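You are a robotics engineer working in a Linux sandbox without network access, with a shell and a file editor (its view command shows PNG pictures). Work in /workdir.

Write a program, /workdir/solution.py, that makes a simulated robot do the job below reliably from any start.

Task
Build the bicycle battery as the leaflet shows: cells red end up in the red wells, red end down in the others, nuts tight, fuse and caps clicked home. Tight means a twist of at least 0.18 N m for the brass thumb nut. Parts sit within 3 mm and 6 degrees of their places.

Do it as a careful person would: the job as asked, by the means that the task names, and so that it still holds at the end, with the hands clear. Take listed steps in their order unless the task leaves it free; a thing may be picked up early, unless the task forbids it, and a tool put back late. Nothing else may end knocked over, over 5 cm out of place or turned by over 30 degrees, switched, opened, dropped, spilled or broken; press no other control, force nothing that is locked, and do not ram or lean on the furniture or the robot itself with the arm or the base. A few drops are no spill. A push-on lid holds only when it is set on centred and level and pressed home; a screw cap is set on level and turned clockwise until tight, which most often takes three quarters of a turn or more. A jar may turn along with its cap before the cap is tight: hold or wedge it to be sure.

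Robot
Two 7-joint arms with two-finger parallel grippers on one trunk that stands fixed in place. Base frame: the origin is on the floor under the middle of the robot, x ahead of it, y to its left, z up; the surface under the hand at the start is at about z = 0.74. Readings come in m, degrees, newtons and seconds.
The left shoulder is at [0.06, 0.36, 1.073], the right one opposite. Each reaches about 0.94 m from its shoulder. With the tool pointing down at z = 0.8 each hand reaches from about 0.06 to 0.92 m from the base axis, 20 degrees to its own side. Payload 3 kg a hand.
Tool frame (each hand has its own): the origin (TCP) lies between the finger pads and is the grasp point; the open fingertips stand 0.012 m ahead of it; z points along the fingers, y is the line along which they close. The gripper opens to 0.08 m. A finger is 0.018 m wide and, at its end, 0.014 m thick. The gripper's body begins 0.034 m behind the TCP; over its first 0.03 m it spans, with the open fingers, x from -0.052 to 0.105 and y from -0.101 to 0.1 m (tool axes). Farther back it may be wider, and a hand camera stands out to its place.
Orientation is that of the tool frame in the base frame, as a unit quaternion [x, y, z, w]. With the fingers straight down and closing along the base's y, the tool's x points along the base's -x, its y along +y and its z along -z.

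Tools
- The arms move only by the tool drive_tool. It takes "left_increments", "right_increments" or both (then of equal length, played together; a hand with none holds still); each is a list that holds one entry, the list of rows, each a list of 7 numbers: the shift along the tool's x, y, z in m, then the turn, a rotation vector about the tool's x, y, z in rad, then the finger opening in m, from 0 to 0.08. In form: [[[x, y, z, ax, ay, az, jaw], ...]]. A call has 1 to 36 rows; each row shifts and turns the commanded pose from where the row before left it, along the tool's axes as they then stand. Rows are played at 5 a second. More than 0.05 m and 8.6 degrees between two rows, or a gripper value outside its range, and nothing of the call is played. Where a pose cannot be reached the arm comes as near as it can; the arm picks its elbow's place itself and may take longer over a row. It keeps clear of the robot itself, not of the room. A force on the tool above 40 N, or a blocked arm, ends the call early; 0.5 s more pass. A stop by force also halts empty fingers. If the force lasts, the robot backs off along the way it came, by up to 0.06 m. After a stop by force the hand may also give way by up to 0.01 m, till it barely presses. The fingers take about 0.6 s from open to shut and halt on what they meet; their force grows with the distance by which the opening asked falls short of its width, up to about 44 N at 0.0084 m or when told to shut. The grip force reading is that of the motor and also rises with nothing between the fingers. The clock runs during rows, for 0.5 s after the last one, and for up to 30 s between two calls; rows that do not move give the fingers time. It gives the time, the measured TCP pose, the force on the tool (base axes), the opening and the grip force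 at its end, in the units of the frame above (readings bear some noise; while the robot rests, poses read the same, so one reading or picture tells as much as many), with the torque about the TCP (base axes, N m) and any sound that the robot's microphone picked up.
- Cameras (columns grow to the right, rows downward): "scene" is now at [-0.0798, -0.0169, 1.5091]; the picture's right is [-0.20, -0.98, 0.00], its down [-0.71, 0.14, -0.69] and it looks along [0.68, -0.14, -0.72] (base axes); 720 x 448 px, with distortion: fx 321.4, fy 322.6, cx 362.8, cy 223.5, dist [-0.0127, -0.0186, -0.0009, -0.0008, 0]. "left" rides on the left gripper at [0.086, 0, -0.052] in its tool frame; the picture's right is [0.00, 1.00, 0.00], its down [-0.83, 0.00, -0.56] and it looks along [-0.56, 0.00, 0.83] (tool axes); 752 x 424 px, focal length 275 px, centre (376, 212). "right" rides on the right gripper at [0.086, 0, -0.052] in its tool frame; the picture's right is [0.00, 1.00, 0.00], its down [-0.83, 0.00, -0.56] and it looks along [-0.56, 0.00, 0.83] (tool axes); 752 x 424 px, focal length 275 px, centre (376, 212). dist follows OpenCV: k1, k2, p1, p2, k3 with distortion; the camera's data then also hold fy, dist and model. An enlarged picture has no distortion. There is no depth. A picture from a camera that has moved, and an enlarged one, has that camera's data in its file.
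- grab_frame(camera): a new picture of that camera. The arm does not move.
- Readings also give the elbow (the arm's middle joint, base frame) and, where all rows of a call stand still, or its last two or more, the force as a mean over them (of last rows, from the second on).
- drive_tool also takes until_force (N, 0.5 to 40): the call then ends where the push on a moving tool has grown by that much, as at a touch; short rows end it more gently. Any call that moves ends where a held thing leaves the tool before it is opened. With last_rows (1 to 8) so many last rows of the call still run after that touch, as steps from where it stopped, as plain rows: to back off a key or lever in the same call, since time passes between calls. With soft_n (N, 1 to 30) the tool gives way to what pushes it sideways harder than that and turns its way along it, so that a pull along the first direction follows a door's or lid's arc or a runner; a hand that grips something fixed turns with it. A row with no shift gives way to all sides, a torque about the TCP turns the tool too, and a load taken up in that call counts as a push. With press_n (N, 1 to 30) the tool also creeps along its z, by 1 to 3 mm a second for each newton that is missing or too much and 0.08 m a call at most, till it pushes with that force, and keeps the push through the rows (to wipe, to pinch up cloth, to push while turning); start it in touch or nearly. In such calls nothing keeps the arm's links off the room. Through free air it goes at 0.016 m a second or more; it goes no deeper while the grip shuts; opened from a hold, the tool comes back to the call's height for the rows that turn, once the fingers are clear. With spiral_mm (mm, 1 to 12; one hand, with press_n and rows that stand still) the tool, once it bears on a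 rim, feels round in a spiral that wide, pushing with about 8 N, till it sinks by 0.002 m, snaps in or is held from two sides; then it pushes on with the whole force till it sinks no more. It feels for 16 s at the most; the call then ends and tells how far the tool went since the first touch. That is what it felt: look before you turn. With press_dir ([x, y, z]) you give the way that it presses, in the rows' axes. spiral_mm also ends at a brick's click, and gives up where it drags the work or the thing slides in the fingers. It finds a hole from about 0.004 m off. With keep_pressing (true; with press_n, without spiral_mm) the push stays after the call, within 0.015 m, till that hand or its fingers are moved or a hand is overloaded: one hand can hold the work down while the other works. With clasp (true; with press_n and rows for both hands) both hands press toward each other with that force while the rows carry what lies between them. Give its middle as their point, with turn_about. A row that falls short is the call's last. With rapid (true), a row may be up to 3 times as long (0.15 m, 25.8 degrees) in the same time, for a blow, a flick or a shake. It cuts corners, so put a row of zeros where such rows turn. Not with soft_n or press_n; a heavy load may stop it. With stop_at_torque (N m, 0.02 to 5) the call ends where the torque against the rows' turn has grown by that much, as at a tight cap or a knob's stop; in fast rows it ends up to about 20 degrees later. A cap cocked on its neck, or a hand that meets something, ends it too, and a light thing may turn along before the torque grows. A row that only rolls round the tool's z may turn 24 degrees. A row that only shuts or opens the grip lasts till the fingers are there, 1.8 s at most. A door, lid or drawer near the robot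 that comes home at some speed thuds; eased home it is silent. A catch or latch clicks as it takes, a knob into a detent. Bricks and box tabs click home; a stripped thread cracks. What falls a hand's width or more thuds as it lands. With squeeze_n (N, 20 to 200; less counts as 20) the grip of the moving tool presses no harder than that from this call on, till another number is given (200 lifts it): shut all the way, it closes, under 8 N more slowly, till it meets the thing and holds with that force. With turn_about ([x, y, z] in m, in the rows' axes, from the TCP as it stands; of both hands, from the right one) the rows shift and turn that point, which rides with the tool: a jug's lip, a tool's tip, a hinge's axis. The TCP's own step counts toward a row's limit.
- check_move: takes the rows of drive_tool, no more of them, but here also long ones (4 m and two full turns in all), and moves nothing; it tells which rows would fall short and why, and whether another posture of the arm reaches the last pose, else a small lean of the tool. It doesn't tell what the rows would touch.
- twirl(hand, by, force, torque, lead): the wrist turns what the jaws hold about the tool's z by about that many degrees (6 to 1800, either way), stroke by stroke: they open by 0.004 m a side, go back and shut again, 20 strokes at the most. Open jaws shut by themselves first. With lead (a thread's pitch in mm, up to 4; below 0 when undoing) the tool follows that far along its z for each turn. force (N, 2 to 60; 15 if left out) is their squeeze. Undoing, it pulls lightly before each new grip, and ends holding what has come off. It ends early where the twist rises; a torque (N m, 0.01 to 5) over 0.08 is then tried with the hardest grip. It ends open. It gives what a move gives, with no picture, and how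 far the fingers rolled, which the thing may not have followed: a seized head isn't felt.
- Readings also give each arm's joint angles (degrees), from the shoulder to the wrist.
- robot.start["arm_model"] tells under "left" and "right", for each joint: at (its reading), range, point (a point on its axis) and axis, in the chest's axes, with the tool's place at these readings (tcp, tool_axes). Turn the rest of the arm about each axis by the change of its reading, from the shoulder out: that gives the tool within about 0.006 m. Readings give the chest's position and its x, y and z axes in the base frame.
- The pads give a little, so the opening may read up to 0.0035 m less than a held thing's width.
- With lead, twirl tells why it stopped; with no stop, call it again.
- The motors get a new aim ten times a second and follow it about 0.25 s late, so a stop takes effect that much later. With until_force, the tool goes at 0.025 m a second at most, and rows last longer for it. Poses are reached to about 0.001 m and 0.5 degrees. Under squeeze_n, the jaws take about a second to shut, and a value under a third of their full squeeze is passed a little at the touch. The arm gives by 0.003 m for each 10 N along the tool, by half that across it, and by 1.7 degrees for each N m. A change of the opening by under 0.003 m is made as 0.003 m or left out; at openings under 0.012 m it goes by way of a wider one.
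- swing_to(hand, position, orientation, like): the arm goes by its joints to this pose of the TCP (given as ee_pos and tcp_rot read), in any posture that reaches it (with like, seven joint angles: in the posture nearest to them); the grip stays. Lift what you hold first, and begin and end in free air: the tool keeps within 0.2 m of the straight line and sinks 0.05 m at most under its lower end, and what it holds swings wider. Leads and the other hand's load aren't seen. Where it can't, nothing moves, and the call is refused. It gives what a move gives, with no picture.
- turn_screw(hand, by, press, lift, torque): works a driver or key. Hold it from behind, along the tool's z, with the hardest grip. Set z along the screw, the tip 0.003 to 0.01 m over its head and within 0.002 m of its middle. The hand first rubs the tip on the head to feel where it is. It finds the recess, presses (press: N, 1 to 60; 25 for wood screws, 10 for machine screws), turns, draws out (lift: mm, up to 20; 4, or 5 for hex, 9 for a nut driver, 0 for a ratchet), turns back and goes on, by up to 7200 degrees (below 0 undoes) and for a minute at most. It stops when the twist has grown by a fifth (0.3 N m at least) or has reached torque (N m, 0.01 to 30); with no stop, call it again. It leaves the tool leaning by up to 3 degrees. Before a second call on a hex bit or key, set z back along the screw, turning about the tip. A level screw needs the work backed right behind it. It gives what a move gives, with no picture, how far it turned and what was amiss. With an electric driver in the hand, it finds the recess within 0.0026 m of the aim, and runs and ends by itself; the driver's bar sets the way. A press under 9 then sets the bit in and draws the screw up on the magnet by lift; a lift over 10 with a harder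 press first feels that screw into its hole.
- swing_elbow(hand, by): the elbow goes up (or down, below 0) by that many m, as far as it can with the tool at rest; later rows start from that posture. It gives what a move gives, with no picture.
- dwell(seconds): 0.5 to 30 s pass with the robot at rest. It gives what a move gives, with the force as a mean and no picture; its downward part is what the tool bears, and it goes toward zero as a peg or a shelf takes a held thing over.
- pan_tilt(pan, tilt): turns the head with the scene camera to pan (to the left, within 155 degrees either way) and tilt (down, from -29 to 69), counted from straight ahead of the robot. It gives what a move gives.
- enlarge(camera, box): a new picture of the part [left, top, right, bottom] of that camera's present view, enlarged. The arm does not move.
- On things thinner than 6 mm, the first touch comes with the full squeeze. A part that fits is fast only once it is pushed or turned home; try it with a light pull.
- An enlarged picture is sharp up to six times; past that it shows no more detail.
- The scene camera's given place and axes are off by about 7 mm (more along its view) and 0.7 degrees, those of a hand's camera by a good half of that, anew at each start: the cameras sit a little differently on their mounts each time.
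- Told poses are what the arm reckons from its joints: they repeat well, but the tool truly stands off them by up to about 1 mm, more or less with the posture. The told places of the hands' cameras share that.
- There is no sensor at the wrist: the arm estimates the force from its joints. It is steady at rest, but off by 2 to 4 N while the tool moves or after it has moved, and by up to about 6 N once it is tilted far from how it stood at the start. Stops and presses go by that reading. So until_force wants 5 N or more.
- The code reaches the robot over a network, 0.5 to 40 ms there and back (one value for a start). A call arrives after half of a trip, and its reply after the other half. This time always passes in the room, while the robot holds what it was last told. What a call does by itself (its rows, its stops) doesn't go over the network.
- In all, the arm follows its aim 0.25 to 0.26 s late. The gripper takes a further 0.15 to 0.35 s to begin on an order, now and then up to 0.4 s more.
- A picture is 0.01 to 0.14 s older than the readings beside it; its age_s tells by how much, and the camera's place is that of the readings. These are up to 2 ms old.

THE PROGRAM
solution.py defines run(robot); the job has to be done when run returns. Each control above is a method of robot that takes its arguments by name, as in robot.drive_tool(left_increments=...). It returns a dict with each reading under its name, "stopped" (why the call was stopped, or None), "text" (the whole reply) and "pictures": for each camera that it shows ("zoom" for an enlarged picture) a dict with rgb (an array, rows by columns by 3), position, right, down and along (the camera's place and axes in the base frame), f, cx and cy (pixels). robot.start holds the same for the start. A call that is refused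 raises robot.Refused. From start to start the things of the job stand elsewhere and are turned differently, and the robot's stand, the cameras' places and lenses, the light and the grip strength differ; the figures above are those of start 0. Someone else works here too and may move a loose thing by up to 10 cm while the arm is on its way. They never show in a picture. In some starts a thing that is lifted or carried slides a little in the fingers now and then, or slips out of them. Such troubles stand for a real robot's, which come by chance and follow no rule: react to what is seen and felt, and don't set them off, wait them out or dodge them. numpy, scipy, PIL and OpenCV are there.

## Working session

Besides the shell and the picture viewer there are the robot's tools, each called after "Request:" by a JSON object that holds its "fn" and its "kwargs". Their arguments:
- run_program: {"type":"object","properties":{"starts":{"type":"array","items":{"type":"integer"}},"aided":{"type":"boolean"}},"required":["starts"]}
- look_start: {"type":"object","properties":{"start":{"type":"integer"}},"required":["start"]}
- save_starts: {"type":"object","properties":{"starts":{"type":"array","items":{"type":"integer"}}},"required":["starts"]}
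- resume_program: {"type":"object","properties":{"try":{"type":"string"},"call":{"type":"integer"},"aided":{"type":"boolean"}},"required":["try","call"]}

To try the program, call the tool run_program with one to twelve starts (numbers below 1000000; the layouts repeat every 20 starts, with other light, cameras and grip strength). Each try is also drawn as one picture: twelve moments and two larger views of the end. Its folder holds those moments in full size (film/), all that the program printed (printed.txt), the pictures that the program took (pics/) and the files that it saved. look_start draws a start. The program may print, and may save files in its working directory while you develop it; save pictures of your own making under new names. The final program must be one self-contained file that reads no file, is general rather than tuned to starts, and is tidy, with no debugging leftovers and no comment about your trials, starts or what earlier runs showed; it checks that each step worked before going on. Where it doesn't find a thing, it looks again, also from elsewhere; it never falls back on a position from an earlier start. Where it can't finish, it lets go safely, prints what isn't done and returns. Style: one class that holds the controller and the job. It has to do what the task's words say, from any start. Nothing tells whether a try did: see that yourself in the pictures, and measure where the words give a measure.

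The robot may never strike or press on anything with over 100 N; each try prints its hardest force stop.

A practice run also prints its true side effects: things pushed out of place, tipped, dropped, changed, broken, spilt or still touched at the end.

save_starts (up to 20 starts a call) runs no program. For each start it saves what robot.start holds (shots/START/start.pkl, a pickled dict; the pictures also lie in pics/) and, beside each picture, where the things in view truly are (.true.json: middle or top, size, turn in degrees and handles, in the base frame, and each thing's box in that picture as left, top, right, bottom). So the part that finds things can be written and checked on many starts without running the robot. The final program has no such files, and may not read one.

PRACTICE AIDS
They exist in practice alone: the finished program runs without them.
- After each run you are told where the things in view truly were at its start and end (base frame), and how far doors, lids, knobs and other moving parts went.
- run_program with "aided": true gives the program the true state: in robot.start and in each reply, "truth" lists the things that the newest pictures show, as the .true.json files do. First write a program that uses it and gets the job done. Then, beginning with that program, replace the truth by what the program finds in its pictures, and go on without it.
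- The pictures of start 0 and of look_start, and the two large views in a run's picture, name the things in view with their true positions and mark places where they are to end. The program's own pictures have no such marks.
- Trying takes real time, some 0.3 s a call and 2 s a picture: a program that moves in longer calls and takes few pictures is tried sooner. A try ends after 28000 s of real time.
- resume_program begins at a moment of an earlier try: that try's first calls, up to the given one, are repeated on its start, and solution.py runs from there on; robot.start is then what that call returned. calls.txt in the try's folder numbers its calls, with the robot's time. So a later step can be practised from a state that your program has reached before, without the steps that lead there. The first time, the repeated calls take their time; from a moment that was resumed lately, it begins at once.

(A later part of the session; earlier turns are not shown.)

```bash
cd /workdir && sed -i 's/ *$//' src/e_job.py && sed -n 1,450p src/e_job.py
```

```text
# --------------------------------------------------------------------------------------- the job

CLEAR = 885.0  # over this height there is nothing on the table but the leaflet
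LOOKOUTS = [[("left", at(570, 180, 1254) @ downward(0, 28)), ("right", at(570, -240, 1254) @ downward(0, 28))],
            [("right", at(630, -170, 1120) @ downward(15, 20)), ("left", at(630, 150, 1120) @ downward(-15, 20))],
            [("left", at(400, 100, 1150) @ downward(-20, 34)), ("right", at(400, -100, 1150) @ downward(20, 34))],
            [("right", at(500, -480, 1200) @ downward(-20, 28)), ("left", at(500, 440, 1200) @ downward(20, 28))]]
TILES = [None] + [(left, top, left + 282, top + 159) for left in (106, 364) for top in (20, 142, 265)]
TIGHT = 0.21  # N m, with a margin
TRIES = 20  # for one step
FEW = 40  # a fit to fewer edge points than this says little
MARGINS = {20: 0, 10: 1, 5: 3, 2: 8}  # room around the hand, and the cost of having no more

Load = namedtuple("Load", "hand kind pose width")
Way = namedtuple("Way", "cost frame tool lift")


class Trouble(Exception):
    """A step went wrong; the table is looked over before it is tried again."""


class Job:
    """Controls the robot and builds the battery."""

    def __init__(self, robot):
        self.robot, self.reading, self.heard = robot, dict(robot.start), ""
        chest = pose(1000 * np.array(self.reading["chest position"]))
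        self.arm = {hand: Arm(self.reading["arm_model"][hand], chest) for hand in HANDS}
        self.jaw = {hand: self.opening(hand) for hand in HANDS}
        self.lens = {hand: robot.grab_frame(camera=hand)["pictures"][hand] for hand in HANDS}
        self.mount = {hand: inv(self.tcp(hand)) @ camera_pose(self.lens[hand]) for hand in HANDS}
        self.calibrated, self.mapped, self.astray, self.out = False, False, False, set(HANDS)
        self.todo, self.built, self.things = list(STEPS), [], []
        self.base = self.load = None
        self.wood = self.free = self.inland = np.zeros(MAP_SIZE, bool)
        self.doubts, self.balked, self.sweeps = [], [], []

    def run(self):
        tries, sure = 0, False
        while self.todo and tries < TRIES:
            left, tries = len(self.todo), tries + 1
            try:
                if not sure or not (self.load or self.mapped and self.loose()):
                    self.survey()
                sure = True
                self.advance()
            except (Trouble, self.robot.Refused) as trouble:
                print(f"{self.todo[0][0]}: {trouble}")
                sure = False
            if len(self.todo) < left:
                tries, self.balked = 0, []
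        self.finish()

    def advance(self):
        """Brings the next part to its seat, or to a place from which that can be done."""
        if not self.calibrated:
            self.calibrate()
        elif self.load:
            self.put()
        elif self.astray or not self.loose():
            self.search()
        else:
            self.take()

    def finish(self):
        """Puts down what is still held, takes the hands away and tells how far the job got."""
        with suppress(Trouble, self.robot.Refused):
            if self.load:
                self.set_down(self.rests())
        with suppress(Trouble, self.robot.Refused):
            if self.load:
                tool = self.tcp(self.load.hand)
                self.move(self.load.hand, raised(tool, TABLE - tool[2, 3]), step=5, until_force=6)
                self.let_go()
        for hand in list(self.out):
            with suppress(Trouble, self.robot.Refused):
                self.park(hand)
        missing = [f"{count} x {kind}" for kind, count in Counter(kind for kind, _ in self.todo).items()]
        print("Not done: " + ", ".join(missing) if missing else "The battery is built.")

    # ------------------------------------------------------------------------------- readings

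    def note(self, reply):
        self.reading.update(reply)
        self.heard += "".join(line for line in reply["text"].splitlines() if line.startswith("heard"))

    def tcp(self, hand):
        frame = pose(1000 * np.array(self.reading[hand + "_ee_pos"], float))
        frame[:3, :3] = Rotation.from_quat(self.reading[hand + "_tcp_rot"]).as_matrix()
        return frame

    def opening(self, hand):
        return float(np.clip(1000 * self.reading[hand + "_gripper_width"], 0, 80))

    def clicked(self):
        return "snap" in self.heard or "click" in self.heard

    def picture(self, hand, window=None):
        if window is None:
            picture = self.robot.grab_frame(camera=hand)["pictures"][hand]
        else:
            picture = self.robot.enlarge(camera=hand, box=[int(v) for v in window])["pictures"]["zoom"]
        return View(picture, hand, self.tcp(hand), self.opening(hand), self.mount[hand])

    def close_up(self, hand, *bodies, rim=8.0):
        """An enlarged picture that shows the bodies and a rim around them."""
        lens = self.lens[hand]
        full, centre = np.array(lens["rgb"].shape[1::-1]), (lens["cx"], lens["cy"])
        local = carry(inv(self.tcp(hand) @ self.mount[hand]), np.vstack([corners(*body) for body in bodies]))
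        scale = lens["f"] / np.maximum(local[:, 2:], 20)
        low = np.clip((scale * (local[:, :2] - rim)).min(0) + centre, 0, full)
        high = np.clip((scale * (local[:, :2] + rim)).max(0) + centre, 0, full)
        zoom = np.clip(((high - low) / full).max(), 0.22, 1)
        size = np.round(full * zoom)
        corner = np.round(np.clip((low + high - size) / 2, 0, full - size))
        return self.picture(hand, None if zoom > 0.93 else [*corner, *(corner + size)])

    # --------------------------------------------------------------------------------- moving

    def play(self, hand, poses, **options):
        """Drives the tool through poses a row apart. Tells whether it got to the last."""
        moves = [twist(inv(a) @ b) for a, b in zip([self.tcp(hand), *poses], poses)]
        rows = [[*map(float, move[:3] / 1000), *map(math.radians, move[3:]), self.jaw[hand] / 1000] for move in moves]
        for first in range(0, len(rows), 36):
            self.note(self.robot.drive_tool(**{hand + "_increments": [rows[first:first + 36]]}, **options))
            error = twist(inv(poses[first:first + 36][-1]) @ self.tcp(hand))
            if self.reading["stopped"] or norm(error[:3]) > 10 or norm(error[3:]) > 4:
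                return False
        return True

    def move(self, hand, *goals, step=45.0, **options):
        poses = [self.tcp(hand)]
        for goal in goals:
            poses += self.arm[hand].path(poses[-1], goal, step)
        return self.play(hand, poses[1:] + poses[-1:], **options)

    def set_jaw(self, hand, opening, **options):
        self.jaw[hand] = float(min(opening, 80))
        self.play(hand, [self.tcp(hand)] * 2, **options)

    def lower(self, hand, goal, force=10):
        """Goes over a pose and feels its way down to it."""
        over = raised(goal, max(self.tcp(hand)[2, 3] - goal[2, 3], 0))
        if np.abs(twist(inv(over) @ self.tcp(hand))).max() > 3:
            self.move(hand, over, step=15)
        self.move(hand, over, goal, step=5, until_force=force)
        if self.tcp(hand)[2, 3] > goal[2, 3] + 2.5:
            self.balked.append((hand, goal))
            raise Trouble("something is in the way")

    def settle(self, hand, goal):
        """Brings the tool to a pose close by as exactly as the arm can."""
        for _ in range(4):
            error = twist(inv(goal) @ self.tcp(hand))
            if norm((self.tcp(hand) - goal)[:2, 3]) < 0.3 and norm(error[:3]) < 1 and norm(error[3:]) < 0.35:
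                break
            self.move(hand, raised(goal, 1.5), goal)

    def unwind(self, hand):
        """Swings an arm that has wound itself up into an easy posture, if there is a way to."""
        arm, tool = self.arm[hand], self.tcp(hand)
        if np.abs(arm.solve([tool])[0][0] - self.reading[hand + "_joint angles"]).max() > 35:
            tool = raised(self.aloft(hand, raised(tool, -50)), 50)
            self.move(hand, tool)
            with suppress(self.robot.Refused):
                self.note(self.robot.swing_to(
                    hand=hand, position=(tool[:3, 3] / 1000).tolist(), like=arm.solve([tool])[0][0].tolist(),
                    orientation=Rotation.from_matrix(tool[:3, :3]).as_quat().tolist()))

    def bulk(self, hand):
        """Points on a hand and its load, in the tool frame."""
        if not self.holds(hand):
            return hand_points(self.jaw[hand])
        return np.r_[hand_points(self.load.width), Thing(self.load.kind, self.load.pose).shell]

    def aloft(self, hand, frame):
        """A tool's pose, raised till the hand and its load are over the things on the table."""
        return raised(frame, max(0, CLEAR - carry(frame, self.bulk(hand))[:, 2].min()))

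    def rise(self, hand):
        start, goal = self.tcp(hand), self.aloft(hand, self.tcp(hand))
        if goal[2, 3] > start[2, 3] + 8:
            self.move(hand, raised(start, 3), raised(start, 8), goal, step=20)
            self.check_load()
            if self.tcp(hand)[2, 3] < goal[2, 3] - 20:
                raise Trouble("the hand can't rise")

    def travel(self, hand, goal, jaw=None, parking=False):
        """Goes over everything to a pose aloft of the goal, with the other hand out of the way."""
        for other in set() if parking else self.out - {hand}:
            self.park(other)
        self.out.add(hand)
        self.rise(hand)
        self.jaw[hand] = self.jaw[hand] if jaw is None else float(min(jaw, 80))
        self.unwind(hand)
        arm, goal = self.arm[hand], self.aloft(hand, goal)
        stops = [self.tcp(hand), goal]
        if arm.solve(arm.path(*stops, 45))[1].min() < 3:
            stops[1:1] = [arm.drawn_in(stop) for stop in stops]
        path = [frame for leg in zip(stops, stops[1:]) for frame in arm.path(*leg, 15)]
        lift = self.terrain().lift(path, self.bulk(hand), 20).max()
        stops = [raised(stop, lift + 5) for stop in stops] + [goal] if lift > 0 else stops[1:]
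        arrived = self.move(hand, *stops)
        self.check_load()
        if not arrived:
            self.balked.append((hand, goal))
            raise Trouble(f"the {hand} arm didn't get there")

    def park(self, hand):
        self.travel(hand, at(330, HANDS[hand] * 560, 1280) @ downward(HANDS[hand] * 30), parking=True)
        self.out.discard(hand)

    # ------------------------------------------------------------------------ what stands where

    def holds(self, hand):
        return self.load is not None and self.load.hand == hand

    def held_body(self):
        return self.load and (self.tcp(self.load.hand) @ self.load.pose, SHAPE[self.load.kind])

    def loose(self):
        """The parts on the table that suit the next step."""
        return [thing for thing in self.things if thing.kind == self.todo[0][0]]

    def seats(self):
        return [step for step in self.todo if step[0] == self.todo[0][0]]

    def battery(self):
        return SHAPE["base"] + [prism for kind, seat in self.built for prism in placed(SHAPE[kind], seat)]

    def bodies(self, but=None):
        bodies = [thing.body for thing in self.things if thing is not but]
        return bodies if self.base is None else bodies + [(self.base, self.battery())]

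    def terrain(self, but=None):
        """The heights of all but one thing. If that lies askew, the wood is no higher than it lies."""
        askew = but is not None and but.spread is ASKEW
        lowest = np.clip(but.shell[:, 2].min(), TRAY_TOP, WOOD_TOP) if askew else WOOD_TOP
        return Terrain(self.bodies(but), self.wood, lowest)

    def survey(self):
        """Looks over the table, from more places while a big thing or the next part is missing."""
        if self.load:
            with suppress(Trouble):
                self.set_down(self.rests())
        self.sweeps, self.mapped = [], self.load is None
        for lookouts in LOOKOUTS:
            for hand, tool in lookouts:
                if not self.holds(hand):
                    with suppress(Trouble):
                        self.travel(hand, tool, jaw=80)
                    self.sweeps.append([self.picture(hand, tile) for tile in TILES])
            missing = self.identify()
            if not any(missing[kind] for kind in ("leaflet", "base", "cover", "holder", "board", self.todo[0][0])):
                return
        if self.base is None:
            raise Trouble("the base is not found")

    def search(self):
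        """Looks for a part that went astray: on the seats, then askew or on other things."""
        if self.search_seats():
            return
        self.astray = False
        if len(self.loose()) < len(self.seats()):
            self.search_strays()
        if not self.loose():
            self.doubts = []
            raise Trouble("it is not found")
        self.take()

    def search_strays(self):
        """Goes through the survey's pictures again, less the known small things. All views must agree on a find."""
        tops, terrain = [TopView(views) for views in self.sweeps], self.terrain()
        known = self.things + [Thing(kind, self.base @ seat, shape=[rod(10.5, 64, 70)] if "cell" in kind else None)
                               for kind, seat in self.built]
        for top in tops:
            top.remove([thing.body for thing in known if thing.kind not in ("holder", "board", "cover")])
        strays = find_strays(tops, self.todo[0][0], np.maximum(terrain.height, self.wood * (TABLE + 11)))
        strays = sorted(filter(terrain.bears, strays), key=lambda thing: -thing.quality * self.trust(thing))[:24]
        for thing in strays:
            found = thing.locate([view for views in self.sweeps for view in views[1:]], self.bodies())
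            thing.pose, thing.quality = found.pose, found.support
        self.things += choose(filter(terrain.bears, strays), {self.todo[0][0]: 1}, self.trust)

    def identify(self):
        """Finds the things in the survey's pictures. Tells how many of each kind are missing.

        A thing that doesn't show this time is taken to be where it was, unless there is doubt about it.
        """
        tops, known = [TopView(views) for views in self.sweeps], self.things
        wanted = Counter(["leaflet", "base"] + [kind for kind, _ in self.todo[self.load is not None:]])
        self.things = find_things(tops, [LEAFLET], wanted, self.trust)
        for base in find_things(tops, [battery_look(self.built, self.base)], wanted, self.trust, self.battery()):
            self.base = base.pose
        for looks in LOOKS:
            self.things += find_things(tops, looks, wanted, self.trust)
        self.things += choose([thing for thing in known if self.trust(thing) == 1], wanted, self.trust, self.things)
        free = np.max([top.shows(TABLE, "table") & top.table for top in tops], 0)
        wood = np.max([top.shows(WOOD_TOP - 6, "brass orange") & top.table for top in tops], 0)
        self.free = cv2.morphologyEx(free, cv2.MORPH_CLOSE, np.ones((3, 3))) > 0
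        self.wood = cv2.morphologyEx(wood * ~self.free, cv2.MORPH_OPEN, np.ones((3, 3))) > 0
        self.inland = CELL * cv2.distanceTransform(np.max([top.table for top in tops], 0), cv2.DIST_L2, 5)
        return wanted

    def trust(self, thing):
        """Less for a thing where one like it could not be taken; none for one that is built in."""
        if any(thing.is_like(Thing(kind, self.base @ seat)) for kind, seat in self.built):
            return 0.0
        return 0.8 ** sum(map(thing.is_like, self.doubts))

    def calibrate(self):
        """Finds how each hand's camera sits on its mount, from pictures of the base."""
        for hand in sorted(HANDS, key=lambda hand: hand not in self.out):
            arm, views = self.arm[hand], []
            bearing, away = arm.bearing(self.base), norm(self.base[:2, 3] - arm.shoulder[:2])
            for turn, height, back in ((0, 230, 150), (-85, 270, 0), (-85, 160, 0), (85, 160, 0), (85, 270, 0)):
                place = at(*arm.shoulder[:2], TABLE + height, bearing) @ at(min(away - 20, 720) - back)
                tool = place @ downward(turn)
                self.travel(hand, raised(tool, self.terrain().lift([tool], self.bulk(hand), 20)[0]), jaw=80)
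                views.append(self.close_up(hand, (self.base, self.battery()), rim=15))
            found = fit_mount(views, Thing("base", self.base, (6, 6, 5, 0.3, 0.3, 3), self.battery()))
            if found.support < 0.5:
                raise Trouble("the base is not where it was seen")
            self.base, self.mount[hand] = found.pose, views[0].mount
        for view in sum(self.sweeps, []):
            view.mount = self.mount[view.hand]
        self.identify()
        self.calibrated = True

    def locate_battery(self, hand, kind):
        """Looks at the battery. Gives its pose by the part on which a part of this kind sits."""
        view = self.close_up(hand, (self.base, self.battery()))
        others = [thing.body for thing in self.things] + [self.held_body()] * self.holds(hand)
        whole = fit([view], self.battery(), self.base, (3, 3, 0.3, 0.05, 0.05, 2), 4, others)
        if whole.support < 0.35:
            raise Trouble("the battery is not where it was seen")
        parts = [(name, placed(SHAPE[name], seat)) for name, seat in [("base", at())] + self.built]
        host = SITS_ON.get(kind, "base")
        others += [(whole.pose, shape) for name, shape in parts if name != host]
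        found = fit([view], dict(parts)[host], whole.pose, (0.6, 0.6, 0.2, 0.05, 0.05, 0.4), 1.2, others)
        self.base = at(*whole.pose[:2, 3], TABLE, yaw_of(whole.pose))
        return at(*found.pose[:2, 3], TABLE, yaw_of(found.pose))

    # ------------------------------------------------------------------------------- planning

    def ways(self, kind, frames, holds, terrain, aim, spare=0):
        """For each hand and grip, the best way to "take", "leave" or "seat" a part in one of these poses."""
        handling, options, best = HANDLING[kind], [], {}
        easy_lift, most_slant = (handling.drop, handling.lean) if aim == "seat" else (handling.slack, 50)
        most_lift = (10 if aim == "leave" else easy_lift) + spare
        wound = 170 if (aim, kind) == ("seat", "nut") else 0
        for index, grip in enumerate(holds):
            tools = [(frame, frame @ grip.tool) for frame in frames if slant_of(frame @ grip.tool) <= most_slant
                     and in_bounds(carry(frame @ grip.tool, (0, 0, -200)))]
            if not tools:
                continue
            slants = np.radians([slant_of(tool) for _, tool in tools])
            floor = np.maximum(TABLE + 13 * np.cos(slants) + 8 * np.sin(slants) - [t[2, 3] for _, t in tools], 0)
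            points = hand_points(min(grip.width + handling.play, 80))
            lifts = np.array([terrain.lift([tool for _, tool in tools], points, margin) for margin in MARGINS])
            costs = np.array(list(MARGINS.values()))[:, None] + 2 * (lifts - floor) / (easy_lift + 2) + 5 * slants
            costs[lifts > floor + most_lift] = np.inf
            options += [(index, Way(cost.min() + grip.cost, frame, tool, lift[cost.argmin()]))
                        for (frame, tool), cost, lift in zip(tools, costs.T, lifts.T) if cost.min() < np.inf]
        for hand, arm in self.arm.items() if options else []:
            tools = [raised(way.tool, lift) for _, way in options for lift in (way.lift, 965 - way.tool[2, 3])]
            rooms = arm.solve(tools)[1].reshape(-1, 2).min(1)
            for (index, way), room in zip(options, rooms):
                wrist = abs(arm.heading(way.tool) - arm.bearing(way.tool) - wound)
                cost = way.cost + max(0, 25 - room) / 4 + wrist / 60 + self.setbacks(hand, way.tool)
                if room > 6 and ((hand, index) not in best or cost < best[hand, index].cost):
                    best[hand, index] = way._replace(cost=cost)
        return best

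    def setbacks(self, hand, tool):
        """The cost of a hand's having failed or given up at this place, the more so in much the same attitude."""
        return sum(4 + 10 * (norm(twist(inv(other) @ tool)[3:]) < 20)
                   for one, other in self.balked if one == hand and norm((other - tool)[:2, 3]) < 25)

    def ways_at(self, frame, holds, terrain, aim):
        kind = self.todo[0][0]
        return self.ways(kind, [frame @ turn for turn in symmetries(kind)], holds, terrain, aim)

    def seat_costs(self):
        """For each hand and grip, what it costs to put the next part on a seat."""
        terrain, costs = self.terrain(), {}
        for kind, seat in self.seats():
            for key, way in self.ways_at(self.base @ seat, grips(kind), terrain, "seat").items():
                costs[key] = min(costs.get(key, np.inf), way.cost)
        return costs

    def free_places(self, kind):
        """A few places on the table, apart from each other, with room for a part."""
        room = CELL * cv2.distanceTransform(np.uint8(self.free & (self.terrain().height <= TABLE)), cv2.DIST_L2, 5)
        size = max(math.hypot(SHAPE[kind][0].half_x, SHAPE[kind][0].half_y), 25)
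        merit = np.where(room > size + 12, np.minimum(room - size, 60), -np.inf)
        merit -= np.linalg.norm(PLACES - (480, 0), axis=2) / 6
        places = []
        while merit.max() > -np.inf and len(places) < 4:
            place = PLACES[np.unravel_index(merit.argmax(), MAP_SIZE)]
            places.append(at(*place, TABLE))
            merit[np.linalg.norm(PLACES - place, axis=2) < 110] = -np.inf
        return places

    def rests(self):
        """Poses in which the next part can be left on the table."""
        kind = self.todo[0][0]
        lies = [] if kind == "fuse" else [at(yaw=yaw) for yaw in range(0, 180, 180 if SHAPE[kind][0].round else 45)]
        lies += [at(yaw=yaw) @ tipped(kind, by) for by in TIPPED.get(kind, ()) for yaw in range(0, 360, 45)]
        return [place @ lie for place in self.free_places(kind) for lie in lies]

    def relays(self, costs):
        """Each rest with the cost of going on from it. Lowers the grips' costs by going over rests."""
        terrain, frames, holds = self.terrain(), self.rests(), grips(self.todo[0][0])
        takes, leaves = ([self.ways_at(frame, holds, terrain, aim) for frame in frames] for aim in ("take", "leave"))
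        for _ in range(3):
            onward = [min((way.cost + costs.get(key, np.inf) + 15 for key, way in ways.items()), default=np.inf)
                      for ways in takes]
            for ways, cost in zip(leaves, onward):
                for key, way in ways.items():
                    costs[key] = min(costs.get(key, np.inf), way.cost + cost)
        return frames, onward

    def load_way(self, frames, aim):
        """The best way to bring the load into one of these poses, or None."""
        hand, kind, held, width = self.load
        return self.ways(kind, frames, [Grip(inv(held), width, 0)], self.terrain(), aim, spare=1).get((hand, 0))

    # --------------------------------------------------------------------------- taking a part

    def best_pick(self):
        """The part, hand, grip and way that do the next step most easily, or None. Strays come first."""
        holds, onward = grips(self.todo[0][0]), self.seat_costs()
        picks = [(thing, key, way) for thing in self.loose()
                 for key, way in self.ways_at(thing.pose, holds, self.terrain(thing), "take").items()]
        if picks and not any(way.cost + onward.get(key, np.inf) < 40 for _, key, way in picks):
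            self.relays(onward)
        totals = [way.cost + onward.get(key, 0 if thing.is_fallen_cover else np.inf) + 3 * (key[0] not in self.out)
                  - 100 * (thing.spread is ASKEW) for thing, key, way in picks]
        if min(totals, default=np.inf) == np.inf:
            return None
        thing, (hand, index), way = picks[np.argmin(totals)]
        return thing, hand, holds[index], way

    def look_closely(self, hand, thing, views):
        """Takes one more picture of a part and corrects its pose by all of them."""
        views.append(self.close_up(hand, thing.body, rim=6 if views else 18))
        found = thing.inspect(views, self.bodies(thing), *(2, 0) if views[1:] else (5, 12))
        newest = fit(views[-1:], thing.shape, found.pose, [0.5] * 6, 0.6, self.bodies(thing))
        if (found.support < 0.45 or newest.support < 0.35 or not has_its_colour(thing.kind, found.pose, views[-1])
```

```bash
cd /workdir && sed -n 451,910p src/e_job.py
```

```text
                or self.trust(Thing(thing.kind, found.pose)) == 0):
            self.doubts.append(thing)
            raise Trouble("it is not where it was seen")
        thing.pose = found.pose

    def visit(self, thing):
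        """Looks at a part from right over it."""
        above = Grip(at(z=CLEAR + 20) @ downward(), 70, 0)
        frames = [at(*thing.middle[:2], 0, yaw) for yaw in FULL_TURN]
        ways = self.ways(thing.kind, frames, [above], self.terrain(), "take")
        if ways:
            (hand, _), way = min(ways.items(), key=lambda item: item[1].cost)
            self.travel(hand, way.tool, jaw=80)
            self.look_closely(hand, thing, [])

    def take(self):
        pick = self.best_pick()
        if pick is None:
            for thing in self.loose():
                self.visit(thing)
            pick = self.best_pick()
        if pick is None:
            if any(self.nudge(thing) for thing in self.loose()):
                raise Trouble("it had to be pushed into the open")
            if any(self.make_room(thing) for thing in self.loose()):
                raise Trouble("there was no room around it")
            self.doubts += self.loose()
            raise Trouble("no hand can take it")
        thing, hand, grip, way = pick
        thing.pose, views = way.frame, []
        self.travel(hand, way.tool, jaw=grip.width + HANDLING[thing.kind].play)
        for height in (25, 0):
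            self.look_closely(hand, thing, views)
            way = self.ways(thing.kind, [thing.pose], [grip], self.terrain(thing), "take").get((hand, 0))
            if way is None:
                return
            self.lower(hand, raised(way.tool, way.lift + height), force=10 if height else 7)
        if thing.is_fallen_cover:
            self.stand_up(hand, thing)
            raise Trouble("it had to be stood up")
        self.grasp(hand, thing, grip)
        self.put()

    def stand_up(self, hand, cover):
        """Rolls the cover upright by its posts, within the place where it lies; they alone would not bear it.

        It pivots in the fingers at first. Then the hand turns along, as far as there is room.
        """
        ahead, posts, side = cover.pose[:3, 2], carry(cover.pose, (0, 0, 111)), SHAPE["cover"][0].half_y
        axis, tool, opening = np.cross(ahead, (0, 0, 1)), self.tcp(hand), self.jaw[hand]
        for turn in (62, 47, 32, 17):
            poses = []
            for angle in range(0, 91, 3):
                out, up, _ = carry(at(yaw=angle), (111, side, 0))
                place = posts + min(0, out + 2 * side - 111) * ahead + (0, 0, up - side)
                poses.append(pose(place, axis * max(0, angle + turn - 90)) @ at(*-posts) @ tool)
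            if (self.arm[hand].solve(poses)[1].min() > 6
                    and self.terrain(cover).lift(poses[10:], hand_points(opening), 5).max() == 0):
                break
        self.things.remove(cover)
        self.set_jaw(hand, 0, squeeze_n=20)
        self.play(hand, poses + poses[-1:], until_force=15)
        self.set_jaw(hand, opening)

    def nudges(self, thing):
        """Ways to push a part to where it can be taken: the cost, the hand, and the tool's first and last pose."""
        kind, shell, terrain = thing.kind, thing.shell, self.terrain(thing)
        low, core = shell[:, 2].min(), shell + (thing.middle - shell) * (0.4, 0.4, 0)
        tips = [Grip(downward(yaw, lean) @ at(z=-12), -HANDLING[kind].play, 0)
                for yaw in range(0, 360, 30) for lean in (0, 25, -25, 45, -45)]
        for yaw in FULL_TURN:
            ahead = at(*thing.middle[:2], low + min(np.ptp(shell[:, 2]) / 3, 7), yaw)
            shifts = [at(*ahead[:2, 0] * far) for far in range(10, 141, 10)]
            open_way = np.cumprod(terrain.lift(shifts, core, 0) < 4).sum()
            if open_way < 4:
                continue
            behind = ahead @ at(carry(inv(ahead), shell)[:, 0].min() - 18)
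            pushes = self.ways(kind, [behind], tips, terrain, "take")
            for count in range(4, open_way + 1, 5) if pushes else []:
                end = shifts[count - 1]
                takes = self.ways_at(end @ thing.pose, grips(kind), terrain, "take").values()
                if not takes or not self.free[map_index(carry(end, thing.middle))]:
                    continue
                for (hand, _), way in pushes.items():
                    tools = [shift @ raised(way.tool, way.lift) for shift in [at(), *shifts[:count + 1]]]
                    if terrain.lift(tools, hand_points(0), 2).max() < 1:
                        yield way.cost + min(take.cost for take in takes) + count / 2, hand, tools[0], tools[-1]

    def nudge(self, thing):
        """Pushes a part into the open with the shut fingers. Tells whether there was a way to."""
        for _, hand, first, last in sorted(self.nudges(thing), key=lambda push: push[0]):
            if self.arm[hand].solve([last])[1][0] > 3:
                self.travel(hand, first, jaw=0)
                self.lower(hand, first, force=7)
                self.things.remove(thing)
                self.move(hand, last, step=5, until_force=8)
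                return True
        return False

    def slides(self, thing):
        """Ways to slide the battery or its loose cover off a part: cost, what, its shift, the hand, grip and way."""
        battery, grip = Thing("base", self.base, shape=self.battery()), grips("cover")[0]
        covers = [one for one in self.things if one.kind == "cover" and one is not thing and tilt_of(one.pose) < 5]
        for one in [battery, *covers]:
            if thing.gap_to(one.shell) > 70:
                continue
            frame, holds = one.pose, [grip]
            if one is battery and any(kind == "cover" for kind, _ in self.built):
                frame = frame @ dict(self.built)["cover"]
            elif one is battery:
                frame = min((frame @ at(e * STUD_X) for e in ENDS), key=lambda stud: norm(stud[:3, 3] - thing.middle))
                holds = [Grip(at(z=106) @ downward(yaw), 8, 0) for yaw in (0, 90)]
            ways = self.ways("cover", [frame, frame @ at(yaw=180)], holds, self.terrain(), "take")
            around = Terrain([other.body for other in [battery, *self.things] if other is not one], self.wood, WOOD_TOP)
            core = carry(one.pose, outline([box(172, 54, 3, 100)], np.zeros(3), 4)[0])
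            for yaw, ((hand, index), way) in product(FULL_TURN, ways.items()):
                for far in range(10, 121, 10):
                    shift = at(*at(yaw=yaw)[:2, 0] * far)
                    if (around.lift([shift], core, 0 if far < 30 else 5)[0] > 0
                            or around.lift([shift @ way.tool], hand_points(80), 5)[0] > 0
                            or self.inland[map_index(carry(shift, core))].min() < 20):
                        break
                    gain = min(thing.gap_to(carry(shift, one.shell)), 80) - thing.gap_to(one.shell)
                    if gain > 20:
                        yield way.cost + far / 2 - gain, one, shift, hand, holds[index], way

    def make_room(self, thing):
        """Slides the battery or its loose cover away from a part. Tells whether there was a way to."""
        for _, one, shift, hand, grip, way in sorted(self.slides(thing), key=lambda slide: slide[0]):
            if self.arm[hand].solve([shift @ way.tool])[1][0] > 6:
                self.travel(hand, way.tool, jaw=grip.width + HANDLING["cover"].play)
                self.lower(hand, way.tool)
                self.set_jaw(hand, 0, squeeze_n=40)
                self.move(hand, shift @ self.tcp(hand), step=5, until_force=20)
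                self.set_jaw(hand, grip.width + HANDLING["cover"].play)
                one.pose = shift @ one.pose
                self.base = one.pose if one.kind == "base" else self.base
                return True
        return False

    def grasp(self, hand, thing, grip):
        """Shuts the jaws on a part and measures how it sits in them, while it still stands."""
        self.set_jaw(hand, 0, squeeze_n=HANDLING[thing.kind].squeeze)
        if not 0.4 * grip.width < self.opening(hand) < grip.width + 3:
            self.balked.append((hand, self.tcp(hand)))
            self.doubts.append(thing)
            self.set_jaw(hand, grip.width + HANDLING[thing.kind].play)
            raise Trouble("the jaws didn't take it")
        view, tilt = self.close_up(hand, thing.body), 3 if thing.spread is ASKEW else 0.3
        aside = (inv(view.tcp) @ thing.pose @ grip.tool)[1, 3]
        best = centred = Fit(at(*-aside * view.tcp[:3, 1]) @ thing.pose, 0.3, 0)
        for turn in (0, 22, -22) if self.opening(hand) < grip.width - 3.5 else [0]:
            if best.support < 0.6:
                guess = at(*thing.middle, turn) @ at(*-thing.middle) @ centred.pose
                found = fit([view], thing.shape, guess, (2, 2, tilt, tilt, tilt, 4), 3, self.bodies(thing))
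                best = found if found.support > best.support + 0.1 and found.count > FEW else best
        self.things.remove(thing)
        self.astray = True
        self.load = Load(hand, thing.kind, inv(view.tcp) @ best.pose, self.opening(hand))
        if self.inland[map_index(thing.middle)] < 90:
            self.leave_edge(hand)
        self.rise(hand)

    def leave_edge(self, hand):
        """Draws the load away from the table's edge, just over the things there, before it is lifted high."""
        start, arm, terrain = self.tcp(hand), self.arm[hand], self.terrain()
        goals = [at(*shift) @ start for shift in ring(100, 0, 16)]
        lifts = [terrain.lift(arm.path(start, goal, 10), self.bulk(hand), 12).max() + 20 for goal in goals]
        goal, lift = max(zip(goals, lifts), key=lambda way: self.inland[map_index(way[0][:3, 3])] - way[1])
        if lift < 70 and arm.solve([raised(goal, lift)])[1][0] > 6:
            self.move(hand, raised(start, 3), raised(start, 8), raised(start, lift), raised(goal, lift), step=20)
            self.check_load()

    def check_load(self):
        if self.load and self.opening(self.load.hand) < self.load.width - 4:
            self.load = None
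            raise Trouble("it slipped out of the fingers")

    def measure_load(self):
        """Follows the load if it has slid in the fingers. Tells whether it is found there, or hidden by them."""
        guess, shape = self.held_body()
        view, others = self.close_up(self.load.hand, (guess, shape), rim=10), self.bodies()
        best = steady = fit([view], shape, guess, (0.15, 0.3, 0.15, 0.4, 0.15, 0.3), 1, others, view.tcp)
        if steady.count < FEW:
            best = steady = Fit(guess, 0.5 + steady.support / 2, 0)
        for slide, turn in product((0, 5), (0, 6, -6, 15, -15)):
            if best.support < 0.8:
                slid = view.tcp @ pose((0, 0, slide), (0, turn, 0)) @ self.load.pose
                found = fit([view], shape, slid, (3, 0.3, 2, 0.5, 3, 0.5), 3, others, view.tcp)
                if found.support > max(best.support, steady.support + 0.1) and found.count > FEW:
                    best = found
        if best.support > 0.4:
            self.load = self.load._replace(pose=inv(view.tcp) @ best.pose)
        return best.support > 0.4

    # -------------------------------------------------------------------------- putting it down

    def put(self):
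        kind = self.load.kind
        ways = [(self.load_way([self.base @ step[1] @ turn for turn in symmetries(kind)], "seat"), step)
                for step in self.seats()]
        ways = [(way, step) for way, step in ways if way]
        if ways:
            self.insert(*min(ways, key=lambda pair: pair[0].cost))
        else:
            self.set_down(*self.relays(self.seat_costs()))

    def set_down(self, frames, onward=None):
        """Leaves the load on the table in the handiest of these poses, or else as it hangs from the upright hand."""
        hand, kind, held, _ = self.load
        ways = [self.load_way([frame @ turn for turn in symmetries(kind)], "leave") for frame in frames]
        totals = [way.cost + cost if way else np.inf for way, cost in zip(ways, onward or [0] * len(ways))]
        if min(totals, default=np.inf) < np.inf:
            way = ways[np.argmin(totals)]
        else:
            lie = raised(downward() @ held, -Thing(kind, downward() @ held).shell[:, 2].min())
            frames = [place @ at(yaw=yaw) @ lie for place in self.free_places(kind) for yaw in FULL_TURN]
            way = self.load_way(frames, "leave")
        if way is None:
            raise Trouble("there is no place for it")
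        self.travel(hand, way.tool)
        self.lower(hand, raised(way.tool, way.lift + 12))
        self.move(hand, raised(way.tool, way.lift + 4), raised(way.tool, way.lift), step=3, until_force=6)
        self.check_load()
        self.things.append(Thing(kind, way.frame))
        self.balked.append((hand, way.tool))
        self.astray = False
        self.let_go()
        self.rise(hand)

    def let_go(self):
        load, self.load = self.load, None
        if load:
            self.set_jaw(load.hand, load.width + HANDLING[load.kind].play)

    def peek(self, hand, tool, aside):
        """Goes to where the camera sees the battery past the load."""
        tools = [self.aloft(hand, self.base @ at(y=y) @ inv(self.base) @ tool) for y in {-aside, 0, aside}]
        lifts = self.terrain().lift(tools, self.bulk(hand), 10)
        tools = [raised(tool, lift) for tool, lift in zip(tools, lifts)]
        views = [View(self.lens[hand], hand, tool, self.load.width, self.mount[hand]) for tool in tools]
        seen = [len(view.edges(self.base, self.battery(), [(view.tcp @ self.load.pose, SHAPE[self.load.kind])])[0])
                for view in views]
        rooms = self.arm[hand].solve(tools)[1]
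        self.travel(hand, tools[np.argmax(np.minimum(seen, 300) / 4 + np.minimum(rooms, 40) - 99 * (rooms < 3)
                                          - lifts / 4)])

    def insert(self, way, step):
        """Brings the load over its seat, by the camera, and lowers it onto it."""
        hand, kind = self.load[:2]
        handling, target = HANDLING[kind], inv(self.base) @ way.frame
        self.peek(hand, way.tool, handling.aside)
        if not self.measure_load():
            self.set_down(self.rests())
            raise Trouble("it sits oddly in the fingers")
        for _ in range(1 if handling.aside else 2):
            way = self.load_way([self.locate_battery(hand, kind) @ target], "seat")
            if way is None:
                return
            if handling.aside:
                self.travel(hand, way.tool)
            if self.tcp(hand)[2, 3] > way.tool[2, 3] + handling.entry + 7:
                self.lower(hand, raised(way.tool, handling.entry + 4))
        self.heard = ""
        if kind == "fuse":
            self.plug_in(way)
        elif not self.push_in(way):
            raise Trouble("it didn't go in")
        if kind == "nut":
            self.screw_down(hand, step)
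        self.let_go()
        self.confirm(hand, step)

    def plug_in(self, way):
        """Pushes the fuse into its narrow slot, harder each time till it snaps in."""
        hand, handling, tool = self.load.hand, HANDLING["fuse"], way.tool
        for more in (0, 3, 6):
            self.move(hand, raised(tool, handling.entry + 3.5), step=3)
            tool = self.aim_at_slot(way.frame, tool)
            self.settle(hand, raised(tool, handling.entry + 2))
            self.move(hand, raised(tool, -16), step=1, until_force=handling.push + more)
            self.check_load()
            if self.clicked():
                return
            self.measure_load()

    def aim_at_slot(self, seat, tool):
        """Corrects the tool's pose at the fuse's seat by a close-up of the slot and the blades.

        The blades' distance from the camera is taken halfway between what was known and what they show.
        """
        (held, shape), socket = self.held_body(), placed(SHAPE["board"][1:3], at(z=-9.4))
        view = self.close_up(self.load.hand, (seat, socket), rim=12)
        ray = (held - view.camera)[:3, 3]
        guesses = [at(*ray * far / norm(ray)) @ held for far in (0, 2, -2, 4, -4)]
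        blades = best_of(fit([view], shape[1:], guess, (10, 0.5, 10, 1, 1, 1), 0.6, [(guess, shape[:1])], view.tcp)
                         for guess in guesses)
        slot = fit([view], socket, seat, (1, 0.5, 0.5, 0.05, 0.05, 0.1), 1.5, [(held, shape)], seat)
        if slot.support < 0.7:
            return tool
        if blades.support > 0.9 and blades.count > FEW:
            self.load = self.load._replace(pose=inv(view.tcp) @ at(*(blades.pose - held)[:3, 3] / 2) @ held)
        return at(*(slot.pose - seat)[:2, 3]) @ seat @ inv(self.load.pose)

    def push_in(self, way):
        """Lowers the load onto its seat, centring it anew if it catches. Tells whether it may be let go."""
        hand, kind = self.load[:2]
        handling, tight = HANDLING[kind], kind in SITS_ON
        top, end = handling.entry + 3, -16 if tight else way.lift or -2.5
        for _ in range(3):
            self.settle(hand, raised(way.tool, top))
            heights = {z for z in [*np.arange(top - 2, top - 11, -2), end + 4, end + 2] if end < z < top} | {end}
            self.move(hand, *[raised(way.tool, height) for height in sorted(heights, reverse=True)],
                      step=2 if tight else 5, until_force=handling.push)
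            self.check_load()
            if tight and not self.clicked():
                self.measure_load()
            part = self.held_body()[0]
            guided = (part - way.frame)[2, 3] < (handling.entry - 1.4 if tight else handling.drop + 2.5)
            if self.clicked() or guided and tilt_of(part) < 8:
                return True
            top = self.tcp(hand)[2, 3] - way.tool[2, 3] + 1
        return tight

    def confirm(self, hand, step):
        """Presses a part home where it needs that, and ticks its step off if it then sits right."""
        kind = step[0]
        self.rise(hand)
        for force in (24, 30, 35, 38, None):
            part = self.find_on_seat(hand, step, HANDLING[kind].entry / 2)
            if part is None:
                raise Trouble("it is not on its seat")
            height = (part - self.base @ step[1])[2, 3]
            if height < 2.9 and (kind not in SITS_ON or self.clicked() or force is None and height < 1):
                break
            if force is None or kind in ("nut", "spacer"):
                raise Trouble("it doesn't go down")
            if kind == "fuse" and (height > 3.7 or tilt_of(part) > 8):
                hand = self.straighten(hand, step)
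            hand = self.press(hand, step, force)
        self.todo = [other for other in self.todo if other is not step]
        self.built.append(step)
        self.mapped &= kind != "board"
        self.astray = False

    def find_on_seat(self, hand, step, likely):
        """The pose of a part on its seat, looked for there and at a likely height over it; None if it is not seen."""
        kind, seat = step[0], self.base @ step[1]
        view = self.close_up(hand, (seat, SHAPE[kind]), rim=20)
        rest = [other for other in [("base", at()), *self.built] if other is not step]
        others = [(self.base @ place, SHAPE[name]) for name, place in rest]
        others += [thing.body for thing in self.things] + [self.held_body()] * self.holds(hand)
        best = best_of(fit([view], SHAPE[kind], raised(seat, up), (0.6, 0.6, 3, 0.5, 0.5, 0.5), 2.5, others)
                       for up in (0, likely))
        if kind == "fuse" and best.support < 0.75:
            tipped = [seat @ pose((-tip / 12, 0, 4), (0, tip, 0)) for tip in (-24, -12, 12, 24)]
            best = best_of([best] + [fit([view], SHAPE[kind], one, (2, 2, 2, 5, 5, 5), 2.5, others) for one in tipped])
        return best.pose if best.support > 0.55 and has_its_colour(kind, best.pose, view) else None

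    def hover(self, hand, step, grip):
        """Goes over a seat with this hand or, if need be, the other. Gives the hand and its pose for the grip."""
        kind, seat = step
        ways = self.ways(kind, [self.base @ seat @ turn for turn in symmetries(kind)], [grip], self.terrain(), "seat")
        if not ways:
            raise Trouble("no hand can get at it")
        hand = hand if (hand, 0) in ways else next(iter(ways))[0]
        tool = inv(self.base) @ ways[hand, 0].tool
        self.travel(hand, self.base @ tool, jaw=40)
        return hand, self.locate_battery(hand, kind) @ tool

    def press(self, hand, step, force):
        """Pushes a part down with the shut fingers. Tells which hand did it."""
        top = max(prism.high for prism in SHAPE[step[0]] if prism.x == 0)
        hand, tool = self.hover(hand, step, Grip(at(z=top + 12) @ downward(90), -HANDLING[step[0]].play, 0))
        self.jaw[hand] = 0.0
        self.move(hand, raised(tool, self.tcp(hand)[2, 3] - tool[2, 3]), raised(tool, -22), step=2, until_force=force)
        self.jaw[hand] = 40.0
        self.rise(hand)
        return hand

    def straighten(self, hand, step):
        """Takes a fuse that stands high or tipped in its slot by its faces, then by its ends, and pushes it on."""
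        body, handling = SHAPE["fuse"][0], HANDLING["fuse"]
        for yaw, width in ((0, 2 * body.half_y), (90, 2 * body.half_x)):
            hand, tool = self.hover(hand, step, Grip(at(z=handling.height) @ downward(yaw), width, 0))
            self.lower(hand, raised(tool, handling.entry))
            self.set_jaw(hand, 0, squeeze_n=handling.squeeze)
            self.move(hand, raised(tool, -10), step=1, until_force=handling.push)
            self.set_jaw(hand, 40)
            self.rise(hand)
        return hand

    def search_seats(self):
        """Looks whether a part that went astray is on a seat, and goes on with it there. Tells if so."""
        kind = self.todo[0][0]
        for step in self.seats():
            self.things = [thing for thing in self.things if not thing.is_like(Thing(kind, self.base @ step[1]))]
            ways = self.ways_at(self.base @ step[1], grips(kind), self.terrain(), "seat")
            if ways:
                (hand, index), way = min(ways.items(), key=lambda item: item[1].cost)
                self.travel(hand, way.tool, jaw=grips(kind)[index].width + HANDLING[kind].play)
                self.locate_battery(hand, kind)
                if self.find_on_seat(hand, step, HANDLING[kind].entry) is not None:
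                    if kind == "nut":
                        self.screw_down(hand, step)
                    self.confirm(hand, step)
                    return True
        return False

    # ------------------------------------------------------------------------------- the nuts

    def roll(self, hand, start, axis, by, step, lead=0.0, **options):
        """Turns the tool from a pose clockwise about an upright axis, going down by the lead in each turn."""
        angles = np.linspace(0, by, math.ceil(abs(by) / step) + 1)
        poses = [at(*axis, -lead * a / 360, -a) @ at(*-axis) @ start for a in angles]
        return self.play(hand, poses + poses[-1:], **options)

    def screw_down(self, hand, step):
        """Turns a nut down its stud, stroke by stroke, till it is tight.

        The twist is the torque that goes when the jaws open. The fingers slide round a tight nut
        before the battery turns along.
        """
        for _ in range(16):
            if not self.load:
                self.regrip(hand, step)
            axis = self.held_body()[0][:2, 3]
            room = max(self.arm[hand].rolls(self.reading[hand + "_joint angles"])[1] - 25, 1)
            free = self.roll(hand, raised(self.tcp(hand), -0.7), axis, room, 12, THREAD, stop_at_torque=0.3)
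            if not free:
                self.roll(hand, self.tcp(hand), axis, 12, 3)
            torque = self.reading[hand + "_ft_torque"][2]
            self.let_go()
            if not free and torque - self.reading[hand + "_ft_torque"][2] > TIGHT:
                return
        raise Trouble("it doesn't get tight")

    def regrip(self, hand, step):
        """Winds the open hand back and takes the nut on its stud."""
        tool, handling = self.tcp(hand), HANDLING["nut"]
        back = self.arm[hand].rolls(self.reading[hand + "_joint angles"])[0] + 20
        self.roll(hand, tool, tool[:2, 3], min(back, -1), 23.9)
        seat = self.locate_battery(hand, "nut") @ step[1]
        nut = self.find_on_seat(hand, step, min((tool - seat)[2, 3] - handling.height, handling.entry))
        if nut is None:
            raise Trouble("it is not on its stud")
        nut = raised(seat, (nut - seat)[2, 3])
        goal = at(*nut[:3, 3] + (0, 0, handling.height)) @ downward(yaw_of(self.tcp(hand)))
        if self.tcp(hand)[2, 3] > goal[2, 3] + 4:
            self.lower(hand, raised(goal, 2))
        self.settle(hand, goal)
        self.set_jaw(hand, 0, squeeze_n=handling.squeeze)
        self.load = Load(hand, "nut", inv(self.tcp(hand)) @ nut, 2 * SHAPE["nut"][0].half_x)
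        self.check_load()


def run(robot):
    Job(robot).run()
```

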